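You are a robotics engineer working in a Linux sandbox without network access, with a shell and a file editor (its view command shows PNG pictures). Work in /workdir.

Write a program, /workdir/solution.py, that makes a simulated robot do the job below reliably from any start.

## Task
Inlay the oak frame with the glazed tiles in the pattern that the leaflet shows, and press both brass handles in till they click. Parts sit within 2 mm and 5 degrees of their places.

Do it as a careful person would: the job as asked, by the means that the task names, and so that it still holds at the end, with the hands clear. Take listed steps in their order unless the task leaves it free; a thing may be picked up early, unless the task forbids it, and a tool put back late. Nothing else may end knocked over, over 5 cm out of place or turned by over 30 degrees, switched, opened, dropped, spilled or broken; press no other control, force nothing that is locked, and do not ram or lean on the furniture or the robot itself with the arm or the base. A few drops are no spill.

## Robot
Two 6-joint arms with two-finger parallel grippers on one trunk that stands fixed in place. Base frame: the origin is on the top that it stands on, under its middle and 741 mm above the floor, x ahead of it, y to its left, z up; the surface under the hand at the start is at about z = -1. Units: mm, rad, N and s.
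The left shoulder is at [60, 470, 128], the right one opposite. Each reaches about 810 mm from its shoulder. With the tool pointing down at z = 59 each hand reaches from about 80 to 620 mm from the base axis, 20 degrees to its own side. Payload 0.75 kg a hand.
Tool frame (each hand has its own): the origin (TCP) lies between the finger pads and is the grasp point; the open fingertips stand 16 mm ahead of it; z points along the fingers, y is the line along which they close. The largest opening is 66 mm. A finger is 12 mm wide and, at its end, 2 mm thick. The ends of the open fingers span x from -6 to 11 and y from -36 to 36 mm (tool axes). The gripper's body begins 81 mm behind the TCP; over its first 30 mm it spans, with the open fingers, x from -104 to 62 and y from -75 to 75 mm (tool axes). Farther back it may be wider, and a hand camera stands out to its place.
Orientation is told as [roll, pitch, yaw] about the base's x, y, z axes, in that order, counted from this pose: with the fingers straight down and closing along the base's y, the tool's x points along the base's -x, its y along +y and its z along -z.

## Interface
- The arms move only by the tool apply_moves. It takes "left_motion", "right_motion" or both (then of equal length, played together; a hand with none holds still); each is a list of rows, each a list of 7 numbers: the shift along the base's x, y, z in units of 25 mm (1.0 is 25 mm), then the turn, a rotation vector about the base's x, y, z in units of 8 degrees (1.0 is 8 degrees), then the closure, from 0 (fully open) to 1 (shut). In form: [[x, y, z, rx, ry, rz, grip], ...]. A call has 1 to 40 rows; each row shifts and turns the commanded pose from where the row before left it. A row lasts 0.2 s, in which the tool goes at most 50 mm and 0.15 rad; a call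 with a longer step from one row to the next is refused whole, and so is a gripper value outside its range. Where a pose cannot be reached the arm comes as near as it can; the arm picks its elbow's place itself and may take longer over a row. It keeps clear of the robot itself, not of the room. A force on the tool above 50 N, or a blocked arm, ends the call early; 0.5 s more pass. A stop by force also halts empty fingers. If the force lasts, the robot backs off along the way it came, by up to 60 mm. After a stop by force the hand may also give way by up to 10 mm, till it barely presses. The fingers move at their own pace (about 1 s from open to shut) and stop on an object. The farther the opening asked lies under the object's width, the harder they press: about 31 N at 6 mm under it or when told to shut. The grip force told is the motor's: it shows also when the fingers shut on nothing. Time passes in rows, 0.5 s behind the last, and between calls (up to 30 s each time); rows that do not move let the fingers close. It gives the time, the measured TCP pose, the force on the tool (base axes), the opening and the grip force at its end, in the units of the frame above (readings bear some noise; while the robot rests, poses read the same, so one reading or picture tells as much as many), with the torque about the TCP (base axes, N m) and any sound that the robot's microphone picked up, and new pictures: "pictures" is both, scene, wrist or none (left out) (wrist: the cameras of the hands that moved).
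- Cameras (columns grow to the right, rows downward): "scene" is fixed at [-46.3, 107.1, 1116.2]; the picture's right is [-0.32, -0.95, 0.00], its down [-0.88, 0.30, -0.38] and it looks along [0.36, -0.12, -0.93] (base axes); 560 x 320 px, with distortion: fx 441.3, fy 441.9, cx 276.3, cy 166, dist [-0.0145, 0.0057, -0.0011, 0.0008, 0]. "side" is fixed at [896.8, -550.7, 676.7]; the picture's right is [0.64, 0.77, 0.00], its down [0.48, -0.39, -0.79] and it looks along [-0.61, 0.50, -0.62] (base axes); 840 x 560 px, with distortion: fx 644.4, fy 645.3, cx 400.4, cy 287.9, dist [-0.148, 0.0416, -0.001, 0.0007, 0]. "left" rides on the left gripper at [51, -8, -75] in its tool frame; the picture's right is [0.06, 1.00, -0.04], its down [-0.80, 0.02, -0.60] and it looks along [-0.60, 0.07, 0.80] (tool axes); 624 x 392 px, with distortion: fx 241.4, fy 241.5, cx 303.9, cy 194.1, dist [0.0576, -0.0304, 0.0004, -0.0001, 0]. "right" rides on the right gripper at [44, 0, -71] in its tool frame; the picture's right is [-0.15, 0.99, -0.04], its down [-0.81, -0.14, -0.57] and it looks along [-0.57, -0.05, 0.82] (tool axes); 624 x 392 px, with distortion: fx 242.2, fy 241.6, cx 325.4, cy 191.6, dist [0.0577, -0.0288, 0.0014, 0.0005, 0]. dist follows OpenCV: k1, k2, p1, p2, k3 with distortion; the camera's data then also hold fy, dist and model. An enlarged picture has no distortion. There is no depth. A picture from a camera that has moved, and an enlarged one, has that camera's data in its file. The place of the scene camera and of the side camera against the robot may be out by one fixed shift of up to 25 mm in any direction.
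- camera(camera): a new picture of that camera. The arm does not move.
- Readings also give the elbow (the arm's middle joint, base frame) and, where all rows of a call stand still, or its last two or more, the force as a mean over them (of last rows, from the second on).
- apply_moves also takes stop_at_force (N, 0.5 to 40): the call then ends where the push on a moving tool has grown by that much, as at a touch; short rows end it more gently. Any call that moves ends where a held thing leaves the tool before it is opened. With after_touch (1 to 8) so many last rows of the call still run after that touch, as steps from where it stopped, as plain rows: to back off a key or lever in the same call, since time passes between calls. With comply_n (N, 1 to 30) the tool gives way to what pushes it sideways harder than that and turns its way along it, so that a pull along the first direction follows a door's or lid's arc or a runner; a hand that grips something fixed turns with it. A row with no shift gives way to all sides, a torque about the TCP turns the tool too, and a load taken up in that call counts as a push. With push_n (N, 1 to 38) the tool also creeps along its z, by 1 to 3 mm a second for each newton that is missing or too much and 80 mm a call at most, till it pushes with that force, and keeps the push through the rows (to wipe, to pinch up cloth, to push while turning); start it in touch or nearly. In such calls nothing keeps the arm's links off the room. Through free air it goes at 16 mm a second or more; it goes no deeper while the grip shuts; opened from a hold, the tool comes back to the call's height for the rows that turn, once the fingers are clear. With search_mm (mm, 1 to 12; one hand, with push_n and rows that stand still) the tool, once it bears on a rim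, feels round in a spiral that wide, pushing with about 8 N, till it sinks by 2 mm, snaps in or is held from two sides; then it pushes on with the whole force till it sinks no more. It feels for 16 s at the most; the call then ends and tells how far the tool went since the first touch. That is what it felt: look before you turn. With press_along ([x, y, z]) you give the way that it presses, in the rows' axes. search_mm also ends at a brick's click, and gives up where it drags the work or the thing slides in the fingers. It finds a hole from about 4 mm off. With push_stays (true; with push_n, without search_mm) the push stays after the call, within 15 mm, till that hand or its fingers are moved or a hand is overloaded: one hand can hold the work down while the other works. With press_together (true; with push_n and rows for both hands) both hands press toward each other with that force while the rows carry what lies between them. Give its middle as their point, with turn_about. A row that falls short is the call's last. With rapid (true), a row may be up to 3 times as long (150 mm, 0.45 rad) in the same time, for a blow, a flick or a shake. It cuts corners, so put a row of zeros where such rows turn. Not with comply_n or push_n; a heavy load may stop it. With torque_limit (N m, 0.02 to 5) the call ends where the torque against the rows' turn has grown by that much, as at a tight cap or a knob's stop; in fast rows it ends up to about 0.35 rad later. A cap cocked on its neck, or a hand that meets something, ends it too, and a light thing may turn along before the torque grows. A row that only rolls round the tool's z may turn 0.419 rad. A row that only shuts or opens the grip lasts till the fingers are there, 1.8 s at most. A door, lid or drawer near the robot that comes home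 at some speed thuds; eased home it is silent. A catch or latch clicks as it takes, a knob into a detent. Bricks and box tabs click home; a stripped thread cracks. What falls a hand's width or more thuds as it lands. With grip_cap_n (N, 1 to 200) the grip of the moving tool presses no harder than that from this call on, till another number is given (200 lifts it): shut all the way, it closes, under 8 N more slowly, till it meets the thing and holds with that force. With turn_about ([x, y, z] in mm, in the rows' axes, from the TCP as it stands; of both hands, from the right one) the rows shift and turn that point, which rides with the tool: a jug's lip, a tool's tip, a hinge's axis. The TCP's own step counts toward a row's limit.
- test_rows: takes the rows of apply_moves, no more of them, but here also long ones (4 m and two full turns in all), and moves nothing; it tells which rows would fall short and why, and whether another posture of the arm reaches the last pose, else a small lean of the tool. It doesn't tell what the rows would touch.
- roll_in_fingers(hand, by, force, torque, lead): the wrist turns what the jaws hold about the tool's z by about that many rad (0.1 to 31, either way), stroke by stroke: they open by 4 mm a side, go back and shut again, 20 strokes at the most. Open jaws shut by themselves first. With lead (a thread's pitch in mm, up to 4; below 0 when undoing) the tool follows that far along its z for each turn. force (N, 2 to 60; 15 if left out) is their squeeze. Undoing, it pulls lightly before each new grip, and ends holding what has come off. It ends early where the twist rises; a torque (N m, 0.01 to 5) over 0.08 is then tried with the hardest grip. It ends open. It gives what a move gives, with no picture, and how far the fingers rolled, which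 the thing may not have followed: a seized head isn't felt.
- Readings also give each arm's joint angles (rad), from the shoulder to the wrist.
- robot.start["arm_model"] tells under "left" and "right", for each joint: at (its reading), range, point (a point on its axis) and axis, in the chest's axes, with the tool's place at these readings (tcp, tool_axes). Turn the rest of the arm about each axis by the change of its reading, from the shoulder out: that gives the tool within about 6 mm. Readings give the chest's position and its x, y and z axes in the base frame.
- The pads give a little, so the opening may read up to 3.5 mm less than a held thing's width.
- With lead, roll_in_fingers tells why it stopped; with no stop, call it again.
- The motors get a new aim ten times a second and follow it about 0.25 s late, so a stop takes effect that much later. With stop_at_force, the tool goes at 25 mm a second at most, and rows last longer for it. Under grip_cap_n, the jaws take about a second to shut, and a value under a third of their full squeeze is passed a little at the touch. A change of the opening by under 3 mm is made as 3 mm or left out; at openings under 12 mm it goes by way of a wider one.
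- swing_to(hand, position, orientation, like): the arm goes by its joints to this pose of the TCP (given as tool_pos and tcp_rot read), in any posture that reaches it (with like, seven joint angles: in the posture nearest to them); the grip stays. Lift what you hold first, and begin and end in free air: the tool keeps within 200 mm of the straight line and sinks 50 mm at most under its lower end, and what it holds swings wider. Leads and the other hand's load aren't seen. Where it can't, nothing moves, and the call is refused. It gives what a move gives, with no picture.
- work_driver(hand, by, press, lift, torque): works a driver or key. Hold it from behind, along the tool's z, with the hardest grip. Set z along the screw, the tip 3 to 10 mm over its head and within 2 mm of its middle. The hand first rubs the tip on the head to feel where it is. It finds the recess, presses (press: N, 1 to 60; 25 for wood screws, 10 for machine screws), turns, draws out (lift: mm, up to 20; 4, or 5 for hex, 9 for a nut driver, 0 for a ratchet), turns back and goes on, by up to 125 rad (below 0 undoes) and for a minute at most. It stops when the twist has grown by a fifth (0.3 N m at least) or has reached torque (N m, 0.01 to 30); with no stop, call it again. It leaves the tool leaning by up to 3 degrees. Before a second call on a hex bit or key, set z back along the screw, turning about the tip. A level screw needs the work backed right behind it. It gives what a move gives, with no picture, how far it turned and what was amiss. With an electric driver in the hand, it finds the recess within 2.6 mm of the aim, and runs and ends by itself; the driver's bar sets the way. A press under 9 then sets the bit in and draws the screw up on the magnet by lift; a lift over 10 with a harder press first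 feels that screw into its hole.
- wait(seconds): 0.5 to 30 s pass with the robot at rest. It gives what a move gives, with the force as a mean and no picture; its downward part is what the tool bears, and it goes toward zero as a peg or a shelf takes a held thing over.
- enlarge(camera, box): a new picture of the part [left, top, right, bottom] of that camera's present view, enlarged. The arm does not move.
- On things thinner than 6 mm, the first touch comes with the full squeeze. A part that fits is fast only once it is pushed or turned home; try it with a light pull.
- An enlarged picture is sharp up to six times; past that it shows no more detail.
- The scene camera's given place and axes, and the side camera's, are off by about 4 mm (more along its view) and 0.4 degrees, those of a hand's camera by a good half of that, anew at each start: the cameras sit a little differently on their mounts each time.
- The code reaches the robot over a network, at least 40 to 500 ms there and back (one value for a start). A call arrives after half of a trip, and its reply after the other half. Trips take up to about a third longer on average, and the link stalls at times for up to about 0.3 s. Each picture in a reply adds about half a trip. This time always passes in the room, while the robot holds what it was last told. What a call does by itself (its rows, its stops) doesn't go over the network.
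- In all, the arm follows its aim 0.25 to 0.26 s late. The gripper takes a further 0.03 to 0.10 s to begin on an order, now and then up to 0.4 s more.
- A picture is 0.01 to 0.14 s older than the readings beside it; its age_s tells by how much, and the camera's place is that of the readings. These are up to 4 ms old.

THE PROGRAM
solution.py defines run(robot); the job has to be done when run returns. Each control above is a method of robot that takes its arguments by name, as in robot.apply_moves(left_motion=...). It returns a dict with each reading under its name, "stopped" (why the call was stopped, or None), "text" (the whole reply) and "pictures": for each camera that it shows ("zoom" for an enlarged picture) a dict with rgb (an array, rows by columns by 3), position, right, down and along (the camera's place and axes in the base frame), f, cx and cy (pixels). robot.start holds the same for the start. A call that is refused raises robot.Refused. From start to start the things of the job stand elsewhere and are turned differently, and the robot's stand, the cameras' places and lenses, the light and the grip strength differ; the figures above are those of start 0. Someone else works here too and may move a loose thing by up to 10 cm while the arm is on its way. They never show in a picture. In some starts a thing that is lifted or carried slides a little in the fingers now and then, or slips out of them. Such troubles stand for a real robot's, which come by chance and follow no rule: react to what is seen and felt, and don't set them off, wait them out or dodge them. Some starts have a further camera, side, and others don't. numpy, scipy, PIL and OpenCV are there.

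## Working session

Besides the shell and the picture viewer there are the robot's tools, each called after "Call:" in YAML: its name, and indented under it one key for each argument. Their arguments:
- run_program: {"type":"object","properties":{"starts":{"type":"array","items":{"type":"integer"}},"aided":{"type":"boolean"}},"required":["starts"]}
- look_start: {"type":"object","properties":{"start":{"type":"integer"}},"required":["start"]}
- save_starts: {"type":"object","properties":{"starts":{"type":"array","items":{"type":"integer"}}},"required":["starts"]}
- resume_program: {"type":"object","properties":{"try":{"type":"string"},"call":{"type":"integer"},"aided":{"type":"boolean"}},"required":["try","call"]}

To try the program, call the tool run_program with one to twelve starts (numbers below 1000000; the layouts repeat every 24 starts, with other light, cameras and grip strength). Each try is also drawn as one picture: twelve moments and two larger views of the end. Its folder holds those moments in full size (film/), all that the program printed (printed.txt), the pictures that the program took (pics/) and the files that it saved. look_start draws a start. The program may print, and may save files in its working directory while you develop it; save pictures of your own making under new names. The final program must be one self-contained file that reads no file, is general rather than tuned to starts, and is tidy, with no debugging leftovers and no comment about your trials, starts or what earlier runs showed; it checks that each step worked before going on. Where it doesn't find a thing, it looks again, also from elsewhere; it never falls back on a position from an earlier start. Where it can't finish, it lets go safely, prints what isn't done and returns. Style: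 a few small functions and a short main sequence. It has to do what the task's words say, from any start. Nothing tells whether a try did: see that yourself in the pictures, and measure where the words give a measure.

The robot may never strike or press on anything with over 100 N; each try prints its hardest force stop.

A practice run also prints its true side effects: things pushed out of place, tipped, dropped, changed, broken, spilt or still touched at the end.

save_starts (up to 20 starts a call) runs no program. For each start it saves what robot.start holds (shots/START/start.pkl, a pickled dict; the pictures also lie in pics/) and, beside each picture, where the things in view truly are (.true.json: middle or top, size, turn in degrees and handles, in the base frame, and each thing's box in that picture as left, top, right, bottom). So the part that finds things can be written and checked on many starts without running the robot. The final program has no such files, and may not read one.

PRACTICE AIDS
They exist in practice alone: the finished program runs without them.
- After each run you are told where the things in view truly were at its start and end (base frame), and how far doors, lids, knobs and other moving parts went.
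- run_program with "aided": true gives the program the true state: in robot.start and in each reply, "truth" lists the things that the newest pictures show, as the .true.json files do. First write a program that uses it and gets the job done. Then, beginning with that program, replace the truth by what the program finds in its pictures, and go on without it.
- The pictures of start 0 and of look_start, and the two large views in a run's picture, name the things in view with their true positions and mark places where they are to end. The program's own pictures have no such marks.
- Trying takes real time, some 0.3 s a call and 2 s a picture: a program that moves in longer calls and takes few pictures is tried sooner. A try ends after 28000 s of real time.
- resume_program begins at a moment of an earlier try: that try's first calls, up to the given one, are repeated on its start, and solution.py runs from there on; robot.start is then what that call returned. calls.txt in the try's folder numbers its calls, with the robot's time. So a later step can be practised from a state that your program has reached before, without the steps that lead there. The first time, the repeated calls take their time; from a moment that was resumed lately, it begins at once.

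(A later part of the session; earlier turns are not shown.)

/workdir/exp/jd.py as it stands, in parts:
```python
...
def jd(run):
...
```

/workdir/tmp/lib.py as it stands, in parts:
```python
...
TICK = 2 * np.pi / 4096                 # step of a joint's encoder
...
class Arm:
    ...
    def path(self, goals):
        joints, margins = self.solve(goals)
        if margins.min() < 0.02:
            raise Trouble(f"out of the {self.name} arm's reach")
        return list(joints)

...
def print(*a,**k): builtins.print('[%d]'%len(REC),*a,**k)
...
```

```bash
cd /workdir && cat > /tmp/d.py <<'E'
import sys; sys.path.insert(0,"/workdir/exp")
from jd import *
for run in ('013_start31','012_start24'):
  D=jd(run)
  for h in ('left','right'):
    raw=np.array([d['raw'] for d in D if d['h']==h]); ik=np.array([d['ik'] for d in D if d['h']==h])
    z=np.exp(2j*np.pi*raw/TICK).mean(0); print(h,'raw',abs(z),np.angle(z)/2/np.pi)
    z=np.exp(2j*np.pi*ik/TICK).mean(0); print(h,'ik ',abs(z),np.angle(z)/2/np.pi, 'diff',((ik-raw)/TICK).mean(0),((ik-raw)/TICK).std(0))
D=jd('013_start31')
for d in D:
    if 696<=d['i']<=713: print(d['i'],d['raw']/TICK,d['ik']/TICK)
E
python3 /tmp/d.py
```

```text
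left raw [0.14 0.11 0.04 0.02 0.07 0.02] [ 0.26 -0.02  0.02  0.12 -0.39  0.42]
left ik  [0.08 0.07 0.04 0.12 0.03 0.06] [-0.24  0.08 -0.04 -0.05 -0.2   0.2 ] diff [-0.05 -0.02  0.05  0.37 -0.2   0.19] [0.47 0.7  1.11 0.75 0.99 0.88]
right raw [0.02 0.05 0.09 0.03 0.07 0.02] [ 0.16  0.14 -0.2  -0.36 -0.2  -0.37]
right ik  [0.05 0.02 0.03 0.04 0.07 0.03] [-0.01 -0.06  0.34 -0.27  0.03  0.03] diff [-0.07 -0.35  0.15  0.24 -0.08  0.36] [0.44 0.55 0.75 0.68 0.77 0.76]
left raw [0.41 0.24 0.35 0.33 0.34 0.21] [ 0.48  0.45  0.16 -0.15  0.02  0.36]
left ik  [0.09 0.12 0.09 0.36 0.24 0.05] [ 0.27 -0.5  -0.19 -0.05 -0.28  0.13] diff [-0.17 -0.41  0.19  0.02 -0.38  0.48] [0.67 0.6  0.61 0.77 0.66 0.77]
right raw [0.08 0.09 0.07 0.15 0.43 0.21] [-0.39  0.23  0.18  0.17 -0.24 -0.03]
right ik  [0.19 0.26 0.11 0.38 0.17 0.09] [-0.18  0.38  0.13  0.03  0.42  0.37] diff [ 0.05 -0.4   0.43 -0.08 -0.44  0.24] [0.47 0.64 0.69 0.78 0.65 0.59]
696 [ 689.71  123.86 1274.46  -43.03  668.2  -898.97] [ 689.53  124.17 1274.33  -42.16  668.4  -898.55]
697 [ 689.71  123.86 1271.85  -41.07  674.72 -895.71] [ 689.84  123.96 1271.33  -40.1   676.18 -895.58]
698 [ 689.71  125.16 1271.85  -45.63  670.15 -893.1 ] [ 689.86  123.82 1272.1   -45.21  670.4  -893.48]
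699 [ 689.71  125.16 1271.85  -38.46  672.11 -900.27] [ 688.91  124.4  1272.63  -38.53  671.93 -900.52]
700 [ 689.71  125.16 1271.85  -41.07  672.11 -897.66] [ 689.14  124.8  1272.38  -40.72  672.22 -897.81]
701 [ 689.71  125.16 1271.85  -41.07  672.11 -897.66] [ 689.14  124.92 1272.47  -40.73  672.02 -897.79]
702 [ 689.71  125.16 1271.85  -41.07  671.46 -897.66] [ 689.14  125.04 1272.56  -40.73  671.82 -897.78]
703 [ 689.71  126.47 1271.85  -43.03  671.46 -896.36] [ 689.51  125.75 1272.06  -41.47  671.74 -897.  ]
704 [ 688.4   126.47 1271.85  -41.07  671.46 -897.66] [ 689.03  125.83 1272.14  -39.95  671.37 -896.98]
707 [ 673.41  134.29 1257.51  -14.99  694.27 -955.68] [ 673.28  134.12 1256.64  -13.87  695.13 -955.49]
708 [ 673.41  136.25 1253.6   -15.65  698.84 -956.99] [ 673.45  136.97 1253.12  -15.08  699.13 -956.63]
709 [ 673.41  136.25 1253.6   -21.51  692.97 -952.42] [ 674.1   136.23 1254.57  -20.88  693.1  -952.25]
710 [ 676.02  138.85 1253.6   -18.25  696.23 -952.42] [ 675.52  137.23 1255.05  -17.93  696.02 -951.04]
711 [ 676.02  138.85 1253.6   -16.95  697.53 -954.38] [ 675.79  138.21 1253.7   -16.34  698.77 -954.87]
712 [ 676.02  138.85 1253.6   -16.95  697.53 -952.42] [ 675.55  138.56 1253.68  -16.17  698.48 -952.58]
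713 [ 676.02  140.81 1253.6   -16.95  696.23 -952.42] [ 676.02  140.68 1254.18  -16.14  696.51 -952.73]
```

```bash
cd /workdir && ls && wc -l src/*.py
```

```text
build.py
calls.py
dev.py
exp
lg.sh
mont.py
pics
runs
sh.py
shots
solution.py
src
start0
tmp
   74 src/00_head.py
  210 src/10_shapes.py
  224 src/20_vision.py
  194 src/30_arm.py
   74 src/40_calib.py
  163 src/50_bench.py
   89 src/60_plan.py
  219 src/70_job.py
 1247 total
```

```bash
cd /workdir && cat src/00_head.py src/10_shapes.py
```

```text
"""Inlay the oak frame with the glazed tiles and press both brass handles in.

Lengths are in mm, angles in rad, poses are 4 x 4 matrices in the base frame.
"""
from collections import namedtuple
from itertools import chain, islice, product

import cv2
import numpy as np
from scipy.optimize import least_squares
from scipy.spatial import ConvexHull
from scipy.spatial.transform import Rotation

X, Y, Z = np.eye(3)
DEG = np.pi / 180
inv, norm = np.linalg.inv, np.linalg.norm


class Trouble(Exception):
    """A step did not work out."""


# ---------------------------------------------------------------- poses

def pose(shift=(0, 0, 0), turn=(0, 0, 0)):
    """Pose from a shift and a rotation vector."""
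    result = np.eye(4)
    result[:3, :3] = cv2.Rodrigues(np.array(turn, float))[0]
    result[:3, 3] = shift
    return result


def turned(turn):
    return pose(turn=turn)


def yawed(degrees):
    return turned(degrees * DEG * Z)


def carry(by, points):
    return np.asarray(points, float) @ by[:3, :3].T + by[:3, 3]


def moved(start, change):
    """The pose shifted by change[:3] and turned about its own origin by change[3:]."""
    result = turned(change[3:]) @ start
    result[:3, 3] = start[:3, 3] + change[:3]
    return result


def between(start, end):
    """The change, as `moved` takes it, that leads from one pose to the other."""
    turn = Rotation.from_matrix(end[:3, :3] @ start[:3, :3].T).as_rotvec()
    return np.concatenate([end[:3, 3] - start[:3, 3], turn])


def raised(start, height):
    return pose(height * Z) @ start


def heading(vector):
    return np.arctan2(vector[1], vector[0])


def unit(vectors):
    return vectors / np.maximum(norm(vectors, axis=-1, keepdims=True), 1e-9)


def grid(*axes):
    return np.array(list(product(*axes)), float)


DOWN = turned(np.pi * Y)
# ---------------------------------------------------------------- the kit's shapes

PITCH = 76.0                                    # diagonal of a square pocket
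INNER, OUTER = (113.0, 75.1), (146.9, 88.9)     # half sizes of the frame's rim
RIM, BOARD = 8.4, 9.6                           # rim over the frame's floor, floor over the mat
HOLE = (133.0, 35.0)
RIB = np.array([(-0.9, 0), (-0.9, 2.2), (0, 3.5), (0.9, 2.2), (0.9, 0)])     # cross section
THICK = 13.0                                    # of a tile
TUBE, BAR, PIN = 4.3, 28.0, 8.0                 # a handle's radius, bar over collars, pin length
TIP = np.array([3.9, 0.4, 15])                  # middle of the fingertips in the tool frame


def line(start, end, spacing=3.0, margin=2.0):
    """Samples of a straight edge: rows of point and direction."""
    start, end = np.array(start, float), np.array(end, float)
    length, way = norm(end - start), unit(end - start)
    steps = np.linspace(margin, length - margin, max(2, int(length / spacing)))
    return np.c_[start + np.outer(steps, way), np.tile(way, (len(steps), 1))]


def ring(centre, radius, count=16):
    """Samples of a level circle."""
    angles = np.linspace(0, 2 * np.pi, count, endpoint=False)
    spokes = np.c_[np.cos(angles), np.sin(angles), 0 * angles]
    return np.c_[centre + radius * spokes, np.cross(Z, spokes)]


def sides(outline):
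    """Start, end and outward normal of each side of an anticlockwise outline."""
    points = np.c_[outline, np.zeros(len(outline))]
    return [(a, b, np.cross(unit(b - a), Z)) for a, b in zip(points, np.roll(points, -1, 0))]


def rectangle(half):
    return np.array([(1, 1), (-1, 1), (-1, -1), (1, -1)]) * np.array(half, float)


def pinches(spots):
    """Tool poses, widths and costs of the grasps at these spots, coming down a spot's z and closing along its y."""
    grasps = [(at @ turned(lean * DEG * Y) @ yawed(flip) @ DOWN @ pose(-TIP), width, cost + (lean / 15) ** 2)
              for (at, width, cost), lean, flip in product(spots, range(-32, 33, 8), (0, 180))]
    return map(np.array, zip(*grasps))


class Shape:
    """A body made of convex pieces, each given by its corners."""

    def __init__(self, *pieces):
        self.pieces, self.corners = pieces, np.vstack(pieces)
        self.middle = self.corners.mean(0)
        self.planes = [np.unique(ConvexHull(piece).equations.round(5), axis=0).T for piece in pieces]

    def distance(self, points):
        return np.min([(points @ planes[:3] + planes[3]).max(-1) for planes in self.planes], axis=0)

    def hides(self, points, eye):
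        """Which of the points the body keeps from the eye."""
        hidden = False
        for planes in self.planes:
            outside, nearing = points @ planes[:3] + planes[3] - 0.4, unit(points - eye) @ planes[:3] + 1e-9
            enter = np.where(nearing > 0, outside / nearing, 3).max(1)
            hidden |= enter < np.where(nearing < 0, outside / nearing, 999).min(1)
        return hidden


class Prism(Shape):
    """An upright body on an anticlockwise outline; `bevels` shift its lower and upper edges."""
    twins = [yawed(0), yawed(180)]      # turns that leave it as it was
    attitudes = [np.eye(4)], []         # how it lies as a rule, and how else it may

    def __init__(self, outline, bottom, top, spacing=3.0, bevels=(0, 0)):
        super().__init__(np.array([(*corner, height) for corner in outline for height in (bottom, top)]))
        self.sides, self.bottom, self.top = sides(outline), bottom, top
        self.core = np.array([0.6 * top * Z + share * a for a, _, _ in self.sides for share in np.linspace(0.15, 0.78, 8)])
        low, high = np.add((bottom, top), bevels)
        self.rims = []                  # for each side: upper edge, lower edge, both as one double edge
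        for a, b, _ in self.sides:
            rim = np.pad(line(a, b, spacing, 2.5), ((0, 0), (0, 1)))
            self.rims.append([rim + (0, 0, z, 0, 0, 0, drop) for z, drop in ((high, 0), (low, 0), (high, low - high))])

    def edges(self, eye):
        """Samples of the edges seen from the eye. A side that looks narrow gives a double edge."""
        facing = [(eye - a) @ out / norm(eye) for a, _, out in self.sides]
        result = [np.zeros((0, 7))]
        for index, (upper, lower, double) in enumerate(self.rims):
            if facing[index] > 0:
                result += [upper, lower] if facing[index] > 0.45 else [double]
            else:
                result += [upper] * int(eye[2] > self.top) + [lower] * int(eye[2] < self.bottom)
            if facing[index] * facing[index - 1] < 0:
                corner = self.sides[index][0] - unit(self.sides[index][0])
                heights = np.linspace(self.bottom + 4, self.top - 2, int(8 - 8 * unit(eye)[2] ** 2))
                result.append([*corner, *Z, 0] + np.outer(heights, np.eye(7)[2]))
        return np.vstack(result)


class TileShape(Prism):
    """A tile; its origin is on its underside, midway between the places where it is gripped.

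    A triangle has its long side along x and its right angle toward +y.
    """
    depth = 5.5                         # how far the fingertips reach down its sides

    def __init__(self, name, width, turns):
        tall = width + 1.2              # a triangle's height with its cut corner
        triangle = np.array([(tall, 0), (0, tall), (-tall, 0)]) - (0, width / 2)
        super().__init__(rectangle([width / 2] * 2) if turns == 4 else triangle, 0, THICK, width / 20, (2.2, -0.4))
        self.name, self.twins = name, [yawed(yaw) for yaw in range(0, 360, 360 // turns)]
        leaning = [turned(35 * DEG * yawed(yaw)[:3, 0]) for yaw in range(0, 360 // turns, 45)]
        self.attitudes = [np.eye(4)], leaning + self.tipped(90)
        spots = [(raised(twin, THICK - self.depth), width, 0) for twin in self.twins[:2]]
        for a, b, out in self.sides:
            at = np.eye(4)
            at[:3] = np.c_[unit(a - b), Z, -out, self.middle + ((a - self.middle) @ out - 11) * out]
            spots.append((at, THICK, 0))
        self.grasps, self.widths, self.costs = pinches(spots)

    def tipped(self, degrees):
        """The attitudes of the tile tipped up so far on each of its sides."""
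        return [turned(degrees * DEG * np.cross(Z, out)) for _, _, out in self.sides]


class HandleShape(Shape):
    """A handle; its origin is midway between the collars' undersides, x runs along the bar, z up."""
    name, twins, depth = "handle", [yawed(0), yawed(180)], 7.0
    attitudes = [turned(96 * DEG * X)], [turned(roll * DEG * X) for roll in (0, 25, 50, 72, 120)]

    def __init__(self):
        tube = (-TUBE, TUBE)
        super().__init__(grid((-34, 34), tube, tube) + BAR * Z,
                         *[grid(tube, tube, (-PIN, BAR)) + x * X for x in (-35, 35)])
        bend = np.linspace(0.1, 1.47, 6)
        half = np.vstack([line((0, 0, BAR), (24, 0, BAR), 2.4, 1.2), line((35, 0, 6), (35, 0, 17), 2, 1),
                          [(24 + 11 * np.sin(a), 0, 17 + 11 * np.cos(a), np.cos(a), 0, -np.sin(a)) for a in bend],
                          line((35, 0, -1), (35, 0, -5.5), 1, 0)])
        self.spine = np.vstack([half, half * (-1, 1, 1, -1, 1, 1)])
        self.radii = np.where(self.spine[:, 2:3] > 0, TUBE, 2.8)
        self.discs = [(np.array((x, 0, z)), ring((x, 0, z), radius, count), face) for x in (-35, 35)
                      for z, radius, count, face in ((0, 6.9, 14, -1), (2.5, 6.9, 14, 1), (-PIN, 1.6, 5, -1))]
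        self.corners = np.vstack([self.edges(1000 * way)[::2, :3] for way in (Y, Z, Y - Z, -Y - Z)])
        self.core = self.spine[self.spine[:, 2] > 0, :3]
        spots = [(pose((x, 0, BAR), roll * DEG * X), abs(x) / 7) for x in (0, -14, 14) for roll in range(-160, 161, 8)]
        spots += [(pose((x, 0, 11), 90 * DEG * Y) @ turned(roll * DEG * X), 6) for x in (-35, 35)
                  for roll in (-106, -90, -74, 74, 90, 106)]
        self.grasps, self.widths, self.costs = pinches([(at @ pose(-self.depth * Z), 2 * TUBE, cost) for at, cost in spots])

    def edges(self, eye):
        aside = self.radii * unit(np.cross(self.spine[:, 3:], eye - self.spine[:, :3]))
        result = [self.spine + side * np.c_[aside, 0 * aside] for side in (-1, 1)]
        for centre, rim, face in self.discs:
            sight = eye - centre
            result.append(rim[((rim[:, :3] - centre) @ sight > 0) != (face * sight[2] > 0)])
        result, spine = np.vstack(result), self.spine[:, :3] - eye
        passing = (spine ** 2).sum(1) - (unit(result[:, :3] - eye) @ spine.T) ** 2
        return result[(passing > 0.7 * self.radii.T ** 2).all(1)]


class FrameShape(Shape):
    """The frame; its origin is the middle of its floor, x runs along its length."""

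    def __init__(self):
        inner, outer = sides(rectangle(INNER)), sides(rectangle(OUTER))
        super().__init__(Prism(rectangle(INNER), -BOARD, 0).corners,
                         *[np.array([corner + z * Z for corner in (*within[:2], *without[:2]) for z in (-BOARD, RIM)])
                           for within, without in zip(inner, outer)])
        self.rim = np.vstack([ring((x, y, RIM), 3.35) for x, y in rectangle(HOLE)]
                             + [line(a + RIM * Z, b + RIM * Z) for a, b, _ in inner + outer])
        self.ribs = [(line(a, b, 5, 6), out) for centre in grid((-1, 0, 1), (-0.5, 0.5))
                     for a, b, out in sides(PITCH * (centre + [(0.5, 0), (0, 0.5), (-0.5, 0), (0, -0.5)]))]
        self.core = grid((-123, 123), range(-80, 81, 10), [RIM])

    def edges(self, eye):
        ribs = []
        for rib, out in self.ribs:
            across = RIB @ (1, (rib[0, :3] - eye) @ out / eye[2])
            ribs += [rib + [*(side * out + height * Z), 0, 0, 0] for side, height in RIB[[across.argmin(), across.argmax()]]]
        ribs = np.vstack(ribs)
        sight = eye - ribs[:, :3]
        at_rim = ribs[:, :2] + sight[:, :2] * (RIM - ribs[:, 2:3]) / sight[:, 2:]
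        return np.vstack([self.rim, ribs[(abs(at_rim) + 1 < INNER).all(1)]])


FRAME, HANDLE = FrameShape(), HandleShape()
SQUARE = TileShape("square", 50, 4)
LARGE = TileShape("large triangle", 32.4, 1)
SMALL = TileShape("small triangle", 21.4, 1)
STRIP = Prism(rectangle((48, 11)), 0, 7.6)      # a handle's wooden holder
MAT = Prism(rectangle((450, 150)), -12, 0, 8)
TABLE = Shape(grid((-2000, 2000), (-2000, 2000), (-500, MAT.bottom)))
LEAFLET = Prism(rectangle((210.5, 150)) + (0, 150), -0.1, 0, 8)
EASEL = Shape(grid((-212, 212), (0, 302), (-200, 0)))       # the leaflet with what is behind it
TRUNK = Shape(*[grid((-140, 166), (y - 108, y + 108), (-20, 8)) for y in (-470, 470)],
              *[Prism(ring((x, y, 0), radius, 8)[:, :2], -20, top).corners for x, y, radius, top in [
                  (0, 0, 60, 75), (0, 0, 30, 250), (60, -470, 65, 200), (60, 470, 65, 200)]])


def facing(x, y, way, z=0):
    return pose((x, y, z), (heading(way) - np.pi / 2) * Z)


SIGNS = list(product((-1, 1), (-1, 1)))
STEPS = [       # the leaflet's steps in their order: colour, shape and places in the frame
    ("red", SQUARE, [facing(38 * x, 0, (1, 1)) for x in (-1, 1)]),
    ("yellow", SQUARE, [facing(0, 38 * y, (1, 1)) for y in (-1, 1)]),
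    ("teal", SQUARE, [facing(76 * x, 38 * y, (1, 1)) for x, y in SIGNS]),
    ("white", LARGE, [facing(38 * x, 58 * y, (0, -y)) for x, y in SIGNS]),
    ("yellow", LARGE, [facing(96 * x, 0, (-x, 0)) for x in (-1, 1)]),
    ("red", SMALL, [facing(103.8 * x, 65.8 * y, (x, y)) for x, y in SIGNS]),
    ("brass", HANDLE, [facing(HOLE[0] * x, 0, (x, 0), RIM) for x in (-1, 1)]),
]
```

```bash
cd /workdir && cat src/20_vision.py
```

```text
# ---------------------------------------------------------------- fitting shapes to pictures

WAYS = 12       # edge directions told apart in the rough search


def camera_pose(picture):
    axes = np.array([picture["right"], picture["down"], picture["along"]]).T
    return pose(picture["position"], Rotation.from_matrix(axes).as_rotvec())


def gradients(tones):
    """The products xx, yy and xy of a picture's slopes."""
    dx, dy = (cv2.Sobel(tones, cv2.CV_32F, *order) / 8 for order in ((1, 0), (0, 1)))
    return np.array([(dx * dx).sum(2), (dy * dy).sum(2), (dx * dy).sum(2)])


class View:
    """An undistorted picture, where it was taken from, and which pixels are of use."""

    def __init__(self, picture, camera):
        self.rgb, self.camera = picture["rgb"], camera
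        self.f, self.centre = picture["f"], np.array([picture["cx"], picture["cy"]]) - 0.5
        self.size = np.array(self.rgb.shape[1::-1])
        logs = np.log(cv2.GaussianBlur(self.rgb.astype(np.float32), (0, 0), 0.8) + 20)
        self.tones = logs - 0.45 * logs.mean(2, keepdims=True)      # colour counts more than shade
        self.clear = np.zeros(self.rgb.shape[:2], np.uint8)
        self.clear[3:-3, 3:-3] = 1
        self.blockers = []              # things that may stand in front of what is fitted
        self.known = []                 # things that a search is to pass over

    def pixels(self, points):
        local = carry(inv(self.camera), points)
        return self.centre + self.f * local[..., :2] / np.maximum(local[..., 2:], 1)

    def ground(self, pixels, height):
        """Where the pixels' rays meet the level plane at this height."""
        flat = (np.atleast_2d(pixels) - self.centre) / self.f
        rays = np.c_[flat, np.ones(len(flat))] @ self.camera[:3, :3].T
        eye = self.camera[:3, 3]
        return eye + rays * (height - eye[2]) / np.minimum(rays[:, 2:], -1e-3)

    def crop(self, point, radius):
        """The part of the view round a point."""
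        pixels = self.pixels(point + radius * grid((-1, 1), (-1, 1), [0]) @ self.camera[:3, :3].T)
        left, top = np.clip(pixels.min(0), 0, self.size - 20).astype(int)
        right, bottom = np.clip(pixels.max(0), (left + 20, top + 20), self.size).astype(int)
        cx, cy = self.centre + 0.5 - (left, top)
        part = View({"rgb": self.rgb[top:bottom, left:right], "f": self.f, "cx": cx, "cy": cy}, self.camera)
        part.clear &= self.clear[top:bottom, left:right]
        part.known = self.known
        return part

    def cover(self, points):
        """Mask of the points' convex hull."""
        hull = cv2.convexHull(np.clip(self.pixels(points), -9999, 9999).round().astype(np.int32))
        return cv2.fillConvexPoly(np.zeros_like(self.clear), hull, 1)

    def hide(self, points):
        self.clear = self.clear & ~cv2.dilate(self.cover(points), np.ones((5, 5)))

    def unknown(self):
        """Mask of the clear pixels that no known thing accounts for."""
        covers = [self.cover(carry(thing.place, piece)) for thing in self.known for piece in thing.shape.pieces]
        return self.clear & ~cv2.dilate(np.max([0 * self.clear] + covers, axis=0), np.ones((7, 7)))

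    def shows(self, pixels):
        columns, rows = np.clip(pixels, 0, self.size - 1).astype(int).T
        return self.clear[rows, columns] > 0

    def tint(self, points):
        """The colour where these points have least glare, as logs of red over green and green over blue."""
        pixels = self.pixels(points)
        columns, rows = pixels[self.shows(pixels)].astype(int).T
        tints = sorted([np.zeros(2), *-np.diff(self.tones[rows, columns])], key=norm)
        return np.median(tints[len(tints) * 2 // 3:], axis=0)

    def outline(self, shape, place):
        """The shape's edges in this view: points, pixels, normals, and pixels of a second edge close by."""
        edges = shape.edges(carry(inv(place), self.camera[:3, 3]))
        points = carry(place, edges[:, :3])
        pixels = self.pixels(points)
        along = unit(self.pixels(points + 0.1 * edges[:, 3:6] @ place[:3, :3].T) - pixels)
        seconds = self.pixels(points + np.outer(edges[:, 6:].sum(1), place[:3, 2]))
        seen = self.shows(pixels)
        for thing in self.blockers:
            back = inv(thing.place)
            seen &= ~thing.shape.hides(carry(back, points), carry(back, self.camera[:3, 3])) & (thing.distance(points) > 2.9)
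        return points[seen], pixels[seen], along[seen, ::-1] * (1, -1), seconds[seen]

    def slopes(self, pixels, normals, steps):
        """How fast the picture changes at these steps along each normal."""
        profile = 0
        for aside in range(-2, 3):
            starts = pixels + aside * normals[:, ::-1] * (1, -1)
            spots = (starts[:, None] + steps[:, None] * normals[:, None]).astype(np.float32)
            profile = profile + cv2.remap(self.tones, spots, None, cv2.INTER_LINEAR, borderMode=cv2.BORDER_REPLICATE)
        return norm(profile[:, 2:] - profile[:, :-2], axis=2) / 5

    def edge_offsets(self, pixels, normals, seconds, reach):
        """How far along each normal the picture has an edge, and how strong that is."""
        steps = np.arange(-np.ceil(reach) - 1, np.ceil(reach) + 1.1, 0.5)
        slope = self.slopes(pixels, normals, steps)
        second = cv2.dilate(self.slopes(seconds, normals, steps), np.ones((1, 7)))[:, 1:-1]
        before, here, after = slope[:, :-2], slope[:, 1:-1], slope[:, 2:]
        places = steps[2:-2] + 0.25 * (before - after) / np.minimum(before - 2 * here + after, -1e-6)
        peaks = here * (here >= before) * (here > after)
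        best = np.arange(len(peaks)), (peaks * second * np.exp(-4 * (steps[2:-2] / reach) ** 2)).argmax(1)
        return places[best].clip(-2 * reach, 2 * reach), peaks[best]

    def edge_maps(self, shrink):
        """For each edge direction, how near such an edge is, in the picture shrunk so much."""
        tones = cv2.resize(self.tones, None, fx=1 / shrink, fy=1 / shrink, interpolation=cv2.INTER_AREA)
        hidden = cv2.resize(self.unknown().astype(np.float32), tones.shape[1::-1], interpolation=cv2.INTER_AREA) < 0.99
        xx, yy, xy = gradients(tones)
        maps = []
        for angle in np.arange(WAYS) * np.pi / WAYS:
            across = abs(xx * np.cos(angle) ** 2 + yy * np.sin(angle) ** 2 + xy * np.sin(2 * angle))
            strength = np.sqrt(across) - 2 * np.sqrt(abs(xx + yy - across)) - 0.005
            strength = np.tanh(np.maximum(strength, 0) / 0.06).astype(np.float32)
            maps.append(np.where(hidden, 0.2, cv2.GaussianBlur(strength * ~hidden, (0, 0), 1.0)))
        return np.array(maps)


def fit(views, shape, place, reach=3.0, spread=(10.0, 10 * DEG), prior=None):
    """Pull the shape's edges onto the pictures' edges, starting within `reach` mm.

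    `spread` tells how far the pose may be from the prior, in shift and turn or for each of
    the six ways. Gives the pose and the share of the edges found, in the direction where it is least.
    """
    prior = place if prior is None else prior
    hold = np.diag(np.repeat(spread, 6 // len(spread)) ** -2.0)
    for narrowing in (0, 0.2, 0.4, 0.6, 0.8, 1, 1):
        rows = [np.zeros((0, 11))]
        for view in views:
            points, pixels, normals, seconds = view.outline(shape, place)
            if len(points):
                depth = carry(inv(view.camera), points)[:, 2:]
                pull = np.c_[view.f * normals, -(normals * (pixels - view.centre)).sum(1)]
                pull = pull / depth @ view.camera[:3, :3].T
                wide, narrow = np.maximum(2, np.array([reach, 0.7]) * view.f / np.median(depth))
                span = wide * (narrow / wide) ** narrowing
                offsets, strengths = view.edge_offsets(pixels, normals, seconds, span)
                trust = np.minimum(1, strengths / max(0.04, 0.2 * np.quantile(strengths, 0.75))) ** 2
                rows.append(np.c_[np.c_[pull, np.cross(points - place[:3, 3], pull), offsets] / narrow,
                                  trust, np.full(len(trust), span / narrow), normals])
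        rows = np.vstack(rows)
        if len(rows) < 12:
            return place, 0.0
        slopes, (offsets, trust, spans), normals, change = rows[:, :6], rows[:, 6:9].T, rows[:, 9:], np.zeros(6)
        back = hold @ between(place, prior)
        for scales in np.outer(np.geomspace(1, 0.25, 7), spans):
            weighted = slopes.T * trust / (1 + ((offsets - slopes @ change) / scales) ** 2) / (2 * scales) ** 2
            change = np.linalg.solve(weighted @ slopes + hold, weighted @ offsets + back)
        place = moved(place, change)
    found = normals.T * trust * (abs(offsets - slopes @ change) < 0.5) @ normals
    return place, np.linalg.eigvals(found @ inv(normals.T @ normals + 0.5 * np.eye(2))).real.min()


def search(view, shape, guesses, radius, grain=1.5, count=4):
    """Slide each guessed pose sideways by up to `radius` mm; gives the best few."""
    if not guesses:
        return []
    depth = carry(inv(view.camera), guesses[0][:3, 3])[2]
    shrink = max(1.0, grain * view.f / depth)
    span = int(radius * view.f / depth / shrink) + 1
    maps = np.pad(view.edge_maps(shrink), ((0, 0), (span, span + 1), (span, span + 1)), constant_values=0.2)
    windows = np.lib.stride_tricks.sliding_window_view(maps, (2 * span + 1,) * 2, axis=(1, 2))
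    results = []
    for guess in guesses:
        _, pixels, normals, _ = view.outline(shape, guess)
        if len(pixels) >= 12:
            ways = np.round(heading(normals.T) * WAYS / np.pi).astype(int) % WAYS
            columns, rows = ((pixels + 0.5) / shrink).astype(int).T
            thin = slice(None, None, 1 + len(ways) // 150)
            scores = windows[ways[thin], rows[thin], columns[thin]].mean(0)
            row, column = np.unravel_index(scores.argmax(), scores.shape)
            results.append((scores.max(), guess, np.array([column - span, row - span]) * shrink))
    return [pose(view.ground(view.pixels(guess[:3, 3]) + slide, guess[2, 3])[0] - guess[:3, 3]) @ guess
            for _, guess, slide in sorted(results, key=lambda result: -result[0])[:count]]


def best_fit(views, shape, guesses, **options):
    fits = [fit(views, shape, guess, **options) for guess in guesses]
    return max(fits, key=lambda result: result[1], default=(None, 0.0))


class Camera:
    """One of the robot's cameras; all its pictures are taken enlarged, so without distortion."""

    def __init__(self, robot, name):
        self.robot, self.name = robot, name
        self.whole = robot.camera(camera=name)["pictures"][name]

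    def enlarge(self, middle, half):
        box = np.r_[middle - half, middle + half].round().tolist()
        return self.robot.enlarge(camera=self.name, box=box)["pictures"]["zoom"]

    def look(self, camera, points=None, margin=0.0):
        """A view from the pose `camera` that takes in the points, or else all there is."""
        whole = View(self.whole, camera)
        middle, half = whole.size / 2, whole.size / 2
        if points is not None:
            around = np.reshape(points, (-1, 1, 3)) + margin * np.vstack([np.eye(3), -np.eye(3)])
            pixels = np.clip(whole.pixels(around.reshape(-1, 3)), 0, whole.size)
            half = half * np.clip((np.ptp(pixels, axis=0) / whole.size).max(), 1 / 6, 1)
            middle = np.clip((pixels.min(0) + pixels.max(0)) / 2, half, whole.size - half)
        return View(self.enlarge(middle, half), camera)

    def scan(self, camera, parts):
        """One large view, put together from parts x parts enlarged pictures."""
        size = np.array(self.whole["rgb"].shape[1::-1])
        rough, half = self.enlarge(size / 2, size / 2), 0.53 * size / parts
        whole = {key: parts * rough[key] for key in ("f", "cx", "cy")}
        whole["rgb"] = cv2.resize(rough["rgb"], None, fx=parts, fy=parts)
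        for middle in grid(*np.linspace(half, size - half, parts).T):
            piece = self.enlarge(middle, half)
            scale = whole["f"] / piece["f"]
            shift = [whole[key] - 0.5 - scale * (piece[key] - 0.5) for key in ("cx", "cy")]
            piece = cv2.cvtColor(piece["rgb"], cv2.COLOR_RGB2RGBA)
            piece = cv2.warpAffine(piece, np.c_[scale * np.eye(2), shift], whole["rgb"].shape[1::-1])
            inside = piece[..., 3] == 255
            gain = np.median((whole["rgb"][inside] + 1.0) / (piece[inside, :3] + 1.0), axis=0)
            whole["rgb"][inside] = np.minimum(gain * piece[inside, :3], 255)
        return View(whole, camera)
```

```bash
cd /workdir && cat src/30_arm.py src/40_calib.py
```

```text
# ---------------------------------------------------------------- the arms

JOINTS = [0, 1, 3, 4, 5, 6]             # the readings that belong to real joints
TICK = 2 * np.pi / 4096                 # step of a joint's encoder
KINK = 0.196                            # the elbow's reading with the arm stretched
OPEN = 66.0
BODY = [grid((-35, 0, 35), (-75, -38, 0, 38, 75), (-81, -125)),        # rails
        grid((-104, -75, -45), (-25, 0, 25), (-81, -110, -145)),       # bracket
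        grid((40, 62), (-22, 22), (-62, -100)),                        # camera
        grid((-40, 40), (-40, 40), (-160, -200, -240))]                # wrist


def fingers(opening):
    """Points on each of the two fingers in the tool frame, for one opening or several."""
    x, y, back = grid((-1, 0, 1), (0, 1), (0, 4, 10, 20, 35, 60)).T
    finger = np.c_[x * (5 + 0.23 * back), y * (2 + 0.4 * back), -back] + np.multiply.outer(opening, [Y / 2])
    return [TIP + finger * (1, side, 1) for side in (-1, 1)]


class Arm:
    """An arm with its camera. Its poses are true ones, corrected by `zero` and `mount`."""

    def __init__(self, robot, name):
        self.robot, self.name, self.side = robot, name, 1 if name == "left" else -1
        model = robot.start["arm_model"][name]
        links = np.diff([model["point"][index] for index in (1, 3, 5)] + [model["tcp"]], axis=0)
        self.shoulder, self.lengths = model["point"][1] + np.round(robot.start["chest position"]), norm(links, axis=1)
        self.signs = np.where([1, 0, 0, 1, 0, 1], np.sign(model["axis"][0][2]), 1)
        self.range = np.array(model["range"])[JOINTS]
        self.range[2, 0] = KINK + 0.05
        self.zero = np.zeros(6)         # true joint angles less their readings
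        self.lag = np.zeros((2, 6))     # learnt part of the joints' lag, going down and going up
        self.camera = Camera(robot, name)
        self.read(robot.wait(seconds=0.5))
        self.mount = inv(self.pose) @ camera_pose(self.camera.whole)
        self.opening = self.width
        self.aim = None                 # joint angles of the commanded pose, where known

    def read(self, reply):
        self.joints = np.round(np.array(reply[self.name + "_joint angles"])[JOINTS] / TICK) * TICK
        self.width = reply[self.name + "_width"]
        self.force = np.array(reply[self.name + "_wrist_force"])

    def chain(self, joints):
        """The tool's pose at these true joint angles."""
        (waist, shoulder, elbow, twist, bend, roll), (upper, fore, hand) = joints * self.signs, self.lengths
        return (pose(self.shoulder, waist * Z) @ turned((shoulder + KINK) * Y) @ pose(upper * Z, (elbow - KINK) * Y)
                @ pose(fore * Z, twist * Z) @ turned(bend * Y) @ pose(hand * Z, roll * Z))

    def pose_at(self, joints):
        return self.chain(joints + self.zero)

    @property
    def pose(self):
        return self.pose_at(self.joints)

    def solve(self, goals):
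        """For each goal the joint readings that put the tool there, and how far they keep from their limits."""
        goals, (upper, fore, hand) = np.reshape(goals, (-1, 4, 4)), self.lengths
        wrist = goals[:, :3, 3] - hand * goals[:, :3, 2] - self.shoulder
        elbow = np.arccos((((wrist ** 2).sum(1) - upper ** 2 - fore ** 2) / (2 * upper * fore)).clip(-1, 1))
        shoulder = np.arccos(unit(wrist)[:, 2]) - np.arctan2(fore * np.sin(elbow), upper + fore * np.cos(elbow))
        turn = (Rotation.from_euler("ZY", np.c_[heading(wrist.T), shoulder + elbow]).inv().as_matrix() @ goals[:, :3, :3]).T
        joints = np.c_[heading(wrist.T), shoulder - KINK, elbow + KINK, heading(turn[2]), np.arccos(turn[2, 2].clip(-1, 1)),
                       np.arctan2(turn[1, 2], -turn[0, 2])] * self.signs - self.zero
        return joints, np.c_[joints - self.range[:, 0], self.range[:, 1] - joints, joints[:, 4] - 0.2].min(1)

    def reaches(self, goals):
        return self.solve(goals)[1] > 0.15

    def anchor(self):
        """Make the commanded pose known by commanding the pose that the arm has."""
        self.aim = self.joints - self.sag(self.joints, np.zeros(6))
        tool = self.chain(self.aim)
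        angles = Rotation.from_matrix((tool @ DOWN)[:3, :3]).as_euler("xyz")
        self.read(self.robot.swing_to(hand=self.name, position=tool[:3, 3].tolist(), orientation=angles.tolist(),
                                      like=np.insert(self.aim, 2, 0).tolist()))

    def sag(self, joints, way):
        """How far weight and friction keep the joints from their aim as they move this way."""
        load = 5.7 * np.sin(joints[1] + KINK) + 3.3 * np.sin(joints[1] + joints[2])      # N m at the shoulder
        weight = np.array([0, 3 * load, 6.5, 0, 0, 0]) / 1000 + self.lag.mean(0)
        friction = np.array([2.2, 5 + 1.5 * abs(load), 8, 3.7, 4, 3]) / 1000 + (self.lag[0] - self.lag[1]) / 2
        return weight - way * friction

    def rows(self, aims, start):
        tools = [self.chain(joints) for joints in [start, *aims]]
        closure = float(np.clip(1 - self.opening / OPEN, 0, 1))
        return [(between(a, b) / np.repeat([25, 8 * DEG], 3)).tolist() + [closure] for a, b in zip(tools, tools[1:])]

    def send(self, aims, **options):
        """Command these joint aims one after the other; gives the last reply."""
        for first in range(0, len(aims), 40):
            batch = aims[first:first + 40]
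            reply = self.robot.apply_moves(**{self.name + "_motion": self.rows(batch, self.aim)}, **options)
            self.read(reply)
            self.aim = batch[-1]
            if reply["stopped"]:
                self.anchor()
                raise Trouble(f"the {self.name} arm was stopped: {reply['stopped']}")
        return reply

    def follow(self, path, free=True):
        """Take the joints along the path, each aimed so far ahead that it does move."""
        aims, last, way = [], self.joints, None
        for joints in path:
            way = np.sign(joints - last) * (abs(joints - last) > 3e-4)
            if not aims and len(path) > 1:
                aims.append(last - self.sag(last, 0.6 * way))
            aims.append(joints - self.sag(joints, way))
            last = joints
        far = abs(path[-1] - [self.joints, *path][max(0, len(path) - 2)]) > 0.006
        reply = self.send(self.paced(aims))
        if abs(self.joints - path[-1]).max() > 0.12:
            self.anchor()
            raise Trouble(f"the {self.name} arm fell short")
        if free:
            miss = np.clip(self.joints - path[-1], -0.008, 0.008)
            self.lag += 0.2 * miss * far * np.array([way < 0, way > 0])
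        return reply

    def paced(self, aims):
        """The aims with more put in between where a step would be too long for a row."""
        result = []
        for start, end in zip([self.aim, *aims], aims):
            change = between(self.chain(start), self.chain(end))
            steps = int(max(norm(change[:3]) / 46, norm(change[3:]) / 0.146)) + 1
            result += list(np.linspace(start, end, steps + 1)[1:])
        return result

    def path(self, goals):
        joints, margins = self.solve(goals)
        if margins.min() < 0.02:
            raise Trouble(f"out of the {self.name} arm's reach")
        return list(joints)

    def straight(self, start, goal, stride=25.0):
        """Joint path along a straight line, `stride` mm a row."""
        change = between(start, goal)
        steps = int(max(norm(change[:3]) / stride, norm(change[3:]) / 0.12)) + 1
        return self.path([moved(start, change * (step + 1) / steps) for step in range(steps)])

    def move(self, goal, stride=25.0, free=True):
        return self.follow(self.straight(self.pose, goal, stride), free)

    def route(self, goal, height):
        """Joint path up to `height` at least, across to over the goal and down to it."""
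        start, end = (raised(tool, max(0, height - tool[2, 3])) for tool in (self.pose, goal))
        first, last = self.path([start, end])
        tools = [self.pose_at(joints) for joints in np.linspace(first, last, 7)]
        swing = 6 * max(norm(between(a, b)[3:]) for a, b in zip(tools, tools[1:]))
        tools = []
        for share in np.linspace(0, 1, int(max(norm(end[:3, 3] - start[:3, 3]) / 40, swing / 0.135)) + 2)[1:]:
            tools.append(self.pose_at(first + share * (last - first)))
            spot = start[:3, 3] + share * (end[:3, 3] - start[:3, 3])
            outward = (spot - self.shoulder) * (1, 1, 0)
            tools[-1][:3, 3] = spot + unit(outward) * max(0, 230 - norm(outward)) * np.sin(share * np.pi)
        return (self.straight(self.pose, start) * int(height > self.pose[2, 3]) + self.path(tools)
                + self.straight(end, goal) * int(height > goal[2, 3]))

    def travel(self, goal, height):
        self.follow(self.route(goal, height))

    def settle(self, goal, within=0.6, tries=10):
        """Bring the tool to rest at the goal; the wrist alone takes out the last sideways error."""
        extra = np.zeros(6)
        for _ in range(tries):
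            error, before = between(np.eye(4), inv(self.pose) @ goal), self.joints
            level = abs(error[2]) < within + 0.3 and norm(error[3:5]) < DEG
            if level and norm(error[:2]) < within and abs(error[5]) < within * DEG:
                return
            swing = np.cross(Z, error[:3]) / self.lengths[2] + error[5] * Z
            swung = self.pose @ pose(-self.lengths[2] * Z, swing) @ pose(self.lengths[2] * Z)
            change = self.path([swung if level and before[4] > 0.5 else goal])[0] - before
            self.follow([before + (change + np.sign(change) * extra) * (abs(change) > 0.001)], free=False)
            extra = (extra + TICK) * (self.joints == before) * (abs(change) > 0.001)

    def grip(self, opening):
        """Open or shut the fingers to this opening and wait till they are there."""
        self.opening = opening
        return self.send([self.aim] * 2)

    def look(self, points=None, margin=0.0):
        return self.masked(self.camera.look(self.pose @ self.mount, points, margin))

    def masked(self, view, pieces=()):
        for piece in [*fingers(self.width), *pieces]:
            view.hide(carry(self.pose, np.vstack([piece + shift for shift in grid(*[(-0.7, 0.7)] * 3)])))
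        return view

    def park(self):
        spot = pose((190, self.side * 680, 200), self.side * Z) @ DOWN
        if norm(between(self.pose, spot)[:3]) > 30:
            self.travel(spot, 150)
# ---------------------------------------------------------------- calibration on the frame

def find_frame(scene):
    """The frame's pose as the scene camera sees it from its given place."""
    middle = np.array([330.0, 0, 20])
    view = scene.look(camera_pose(scene.whole), middle + grid((-190, 190), (-290, 290), [0]))
    guesses = [pose(middle + rise * Z, yaw * DEG * Z) for yaw in range(60, 121, 2) for rise in (-20, 20)]
    place, found = best_fit([view], FRAME, search(view, FRAME, guesses, 150, 2), reach=10, spread=(50, DEG))
    if found < 0.5:
        raise Trouble("the frame was not found")
    view = scene.look(view.camera, carry(place, FRAME.corners), 10)
    return fit([view], FRAME, place, 4, (30, 30, 30, 0.2 * DEG, 0.2 * DEG, DEG),
               pose(place[:3, 3], heading(place[:, 0]) * Z))[0]


def sight_frame(view, frame):
    """The frame's pose in the camera's own axes, where the camera may be some degrees out."""
    maps = view.edge_maps(2)
    turns = Rotation.from_rotvec(grid(np.arange(-9, 9.1, 0.6), np.arange(-9, 9.1, 0.6), np.arange(-9, 9.1, 1.5)) * DEG)
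    guesses = []
    for shift in 14 * np.vstack([0 * Z, np.eye(3), -np.eye(3)]):
        points, _, normals, _ = view.outline(FRAME, pose(shift) @ frame)
        thin = slice(None, None, 1 + len(points) // 150)
        ways = np.round(heading(normals[thin].T) * WAYS / np.pi).astype(int) % WAYS
        local = carry(inv(view.camera), points[thin]) @ turns.inv().as_matrix()
        pixels = (view.centre + view.f * local[..., :2] / local[..., 2:]) / 2
        pixels = np.clip(pixels, 0, view.size // 2 - 1).astype(int)
        best = turns[maps[ways, pixels[..., 1], pixels[..., 0]].sum(1).argmax()]
        guesses.append(view.camera @ turned(best.as_rotvec()) @ inv(view.camera) @ pose(shift) @ frame)
    place, found = best_fit([view], FRAME, guesses, reach=7, spread=(50, 20 * DEG))
    return inv(view.camera) @ place if found > 0.5 else None


def adjust(arms, mounts, sightings, frame):
    """Fit joint zeros, camera mounts and the frame's pose to the sightings; gives that pose."""
    spread = np.r_[np.tile(np.r_[np.array([1, 1, 1, 3, 3, 3]) * DEG, [2.5] * 3, [0.3 * DEG] * 3], 2), 20, 20, 20, DEG]

    def errors(values):
        for arm, mount, own in zip(arms, mounts, (values * spread)[:24].reshape(2, 12)):
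            arm.zero, arm.mount = own[:6], moved(mount, own[6:])
        place = moved(frame, np.insert((values * spread)[24:], 3, (0, 0)))
        misses = [between(arm.pose_at(joints) @ arm.mount @ seen, place) / np.repeat([0.4, 0.15 * DEG], 3)
                  for arm, joints, seen in sightings]
        return np.concatenate([values, *misses])

    values = least_squares(errors, np.zeros(len(spread)), loss="soft_l1", f_scale=2, max_nfev=25).x
    print('   rms',errors(values)[28:].reshape(-1,6).std(0).round(2),(values*spread)[24:].round(2)) #DEV
    errors(values)
    return moved(frame, np.insert((values * spread)[24:], 3, (0, 0)))


def calibrate(arms, frame):
    """Let both hands view the frame in several postures, to learn where they truly are."""
    mounts, sightings = [arm.mount for arm in arms], []
    rough = frame = pose(frame[:3, 3], heading(frame[:, 0]) * Z)
    for arm in arms:
        # distance, offset to the arm's side, then yaw, pitch and roll in degrees
        for distance, aside, yaw, pitch, roll in [
                (170, 50, 70, -10, 0), (130, 40, 0, 0, 0), (110, 50, -40, 10, 20), (120, 40, 20, 0, 35),
                (110, 30, 90, -30, 0), (70, 60, 100, 5, 0), (110, 60, 130, 0, -25), (70, 70, 180, 0, 0)]:
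            target = frame[:3, 3] + arm.side * aside * Y
            tool = pose(target, -arm.side * yaw * DEG * Z) @ turned(np.array([-arm.side * roll, pitch, 0]) * DEG)
            tool = tool @ DOWN @ pose(-distance * Z)
            if arm.reaches(tool):
                arm.travel(tool, 0)
                seen = sight_frame(arm.look(), frame)
                print(arm.name,distance,yaw,seen is not None,between(arm.pose,tool).round(2)) #DEV
                if seen is not None:
                    sightings.append((arm, arm.joints, seen))
                    frame = adjust(arms, mounts, sightings, rough)
        arm.park()
        if sum(sighting[0] is arm for sighting in sightings) < 4:
            raise Trouble(f"the {arm.name} hand does not see the frame")
    return frame
```

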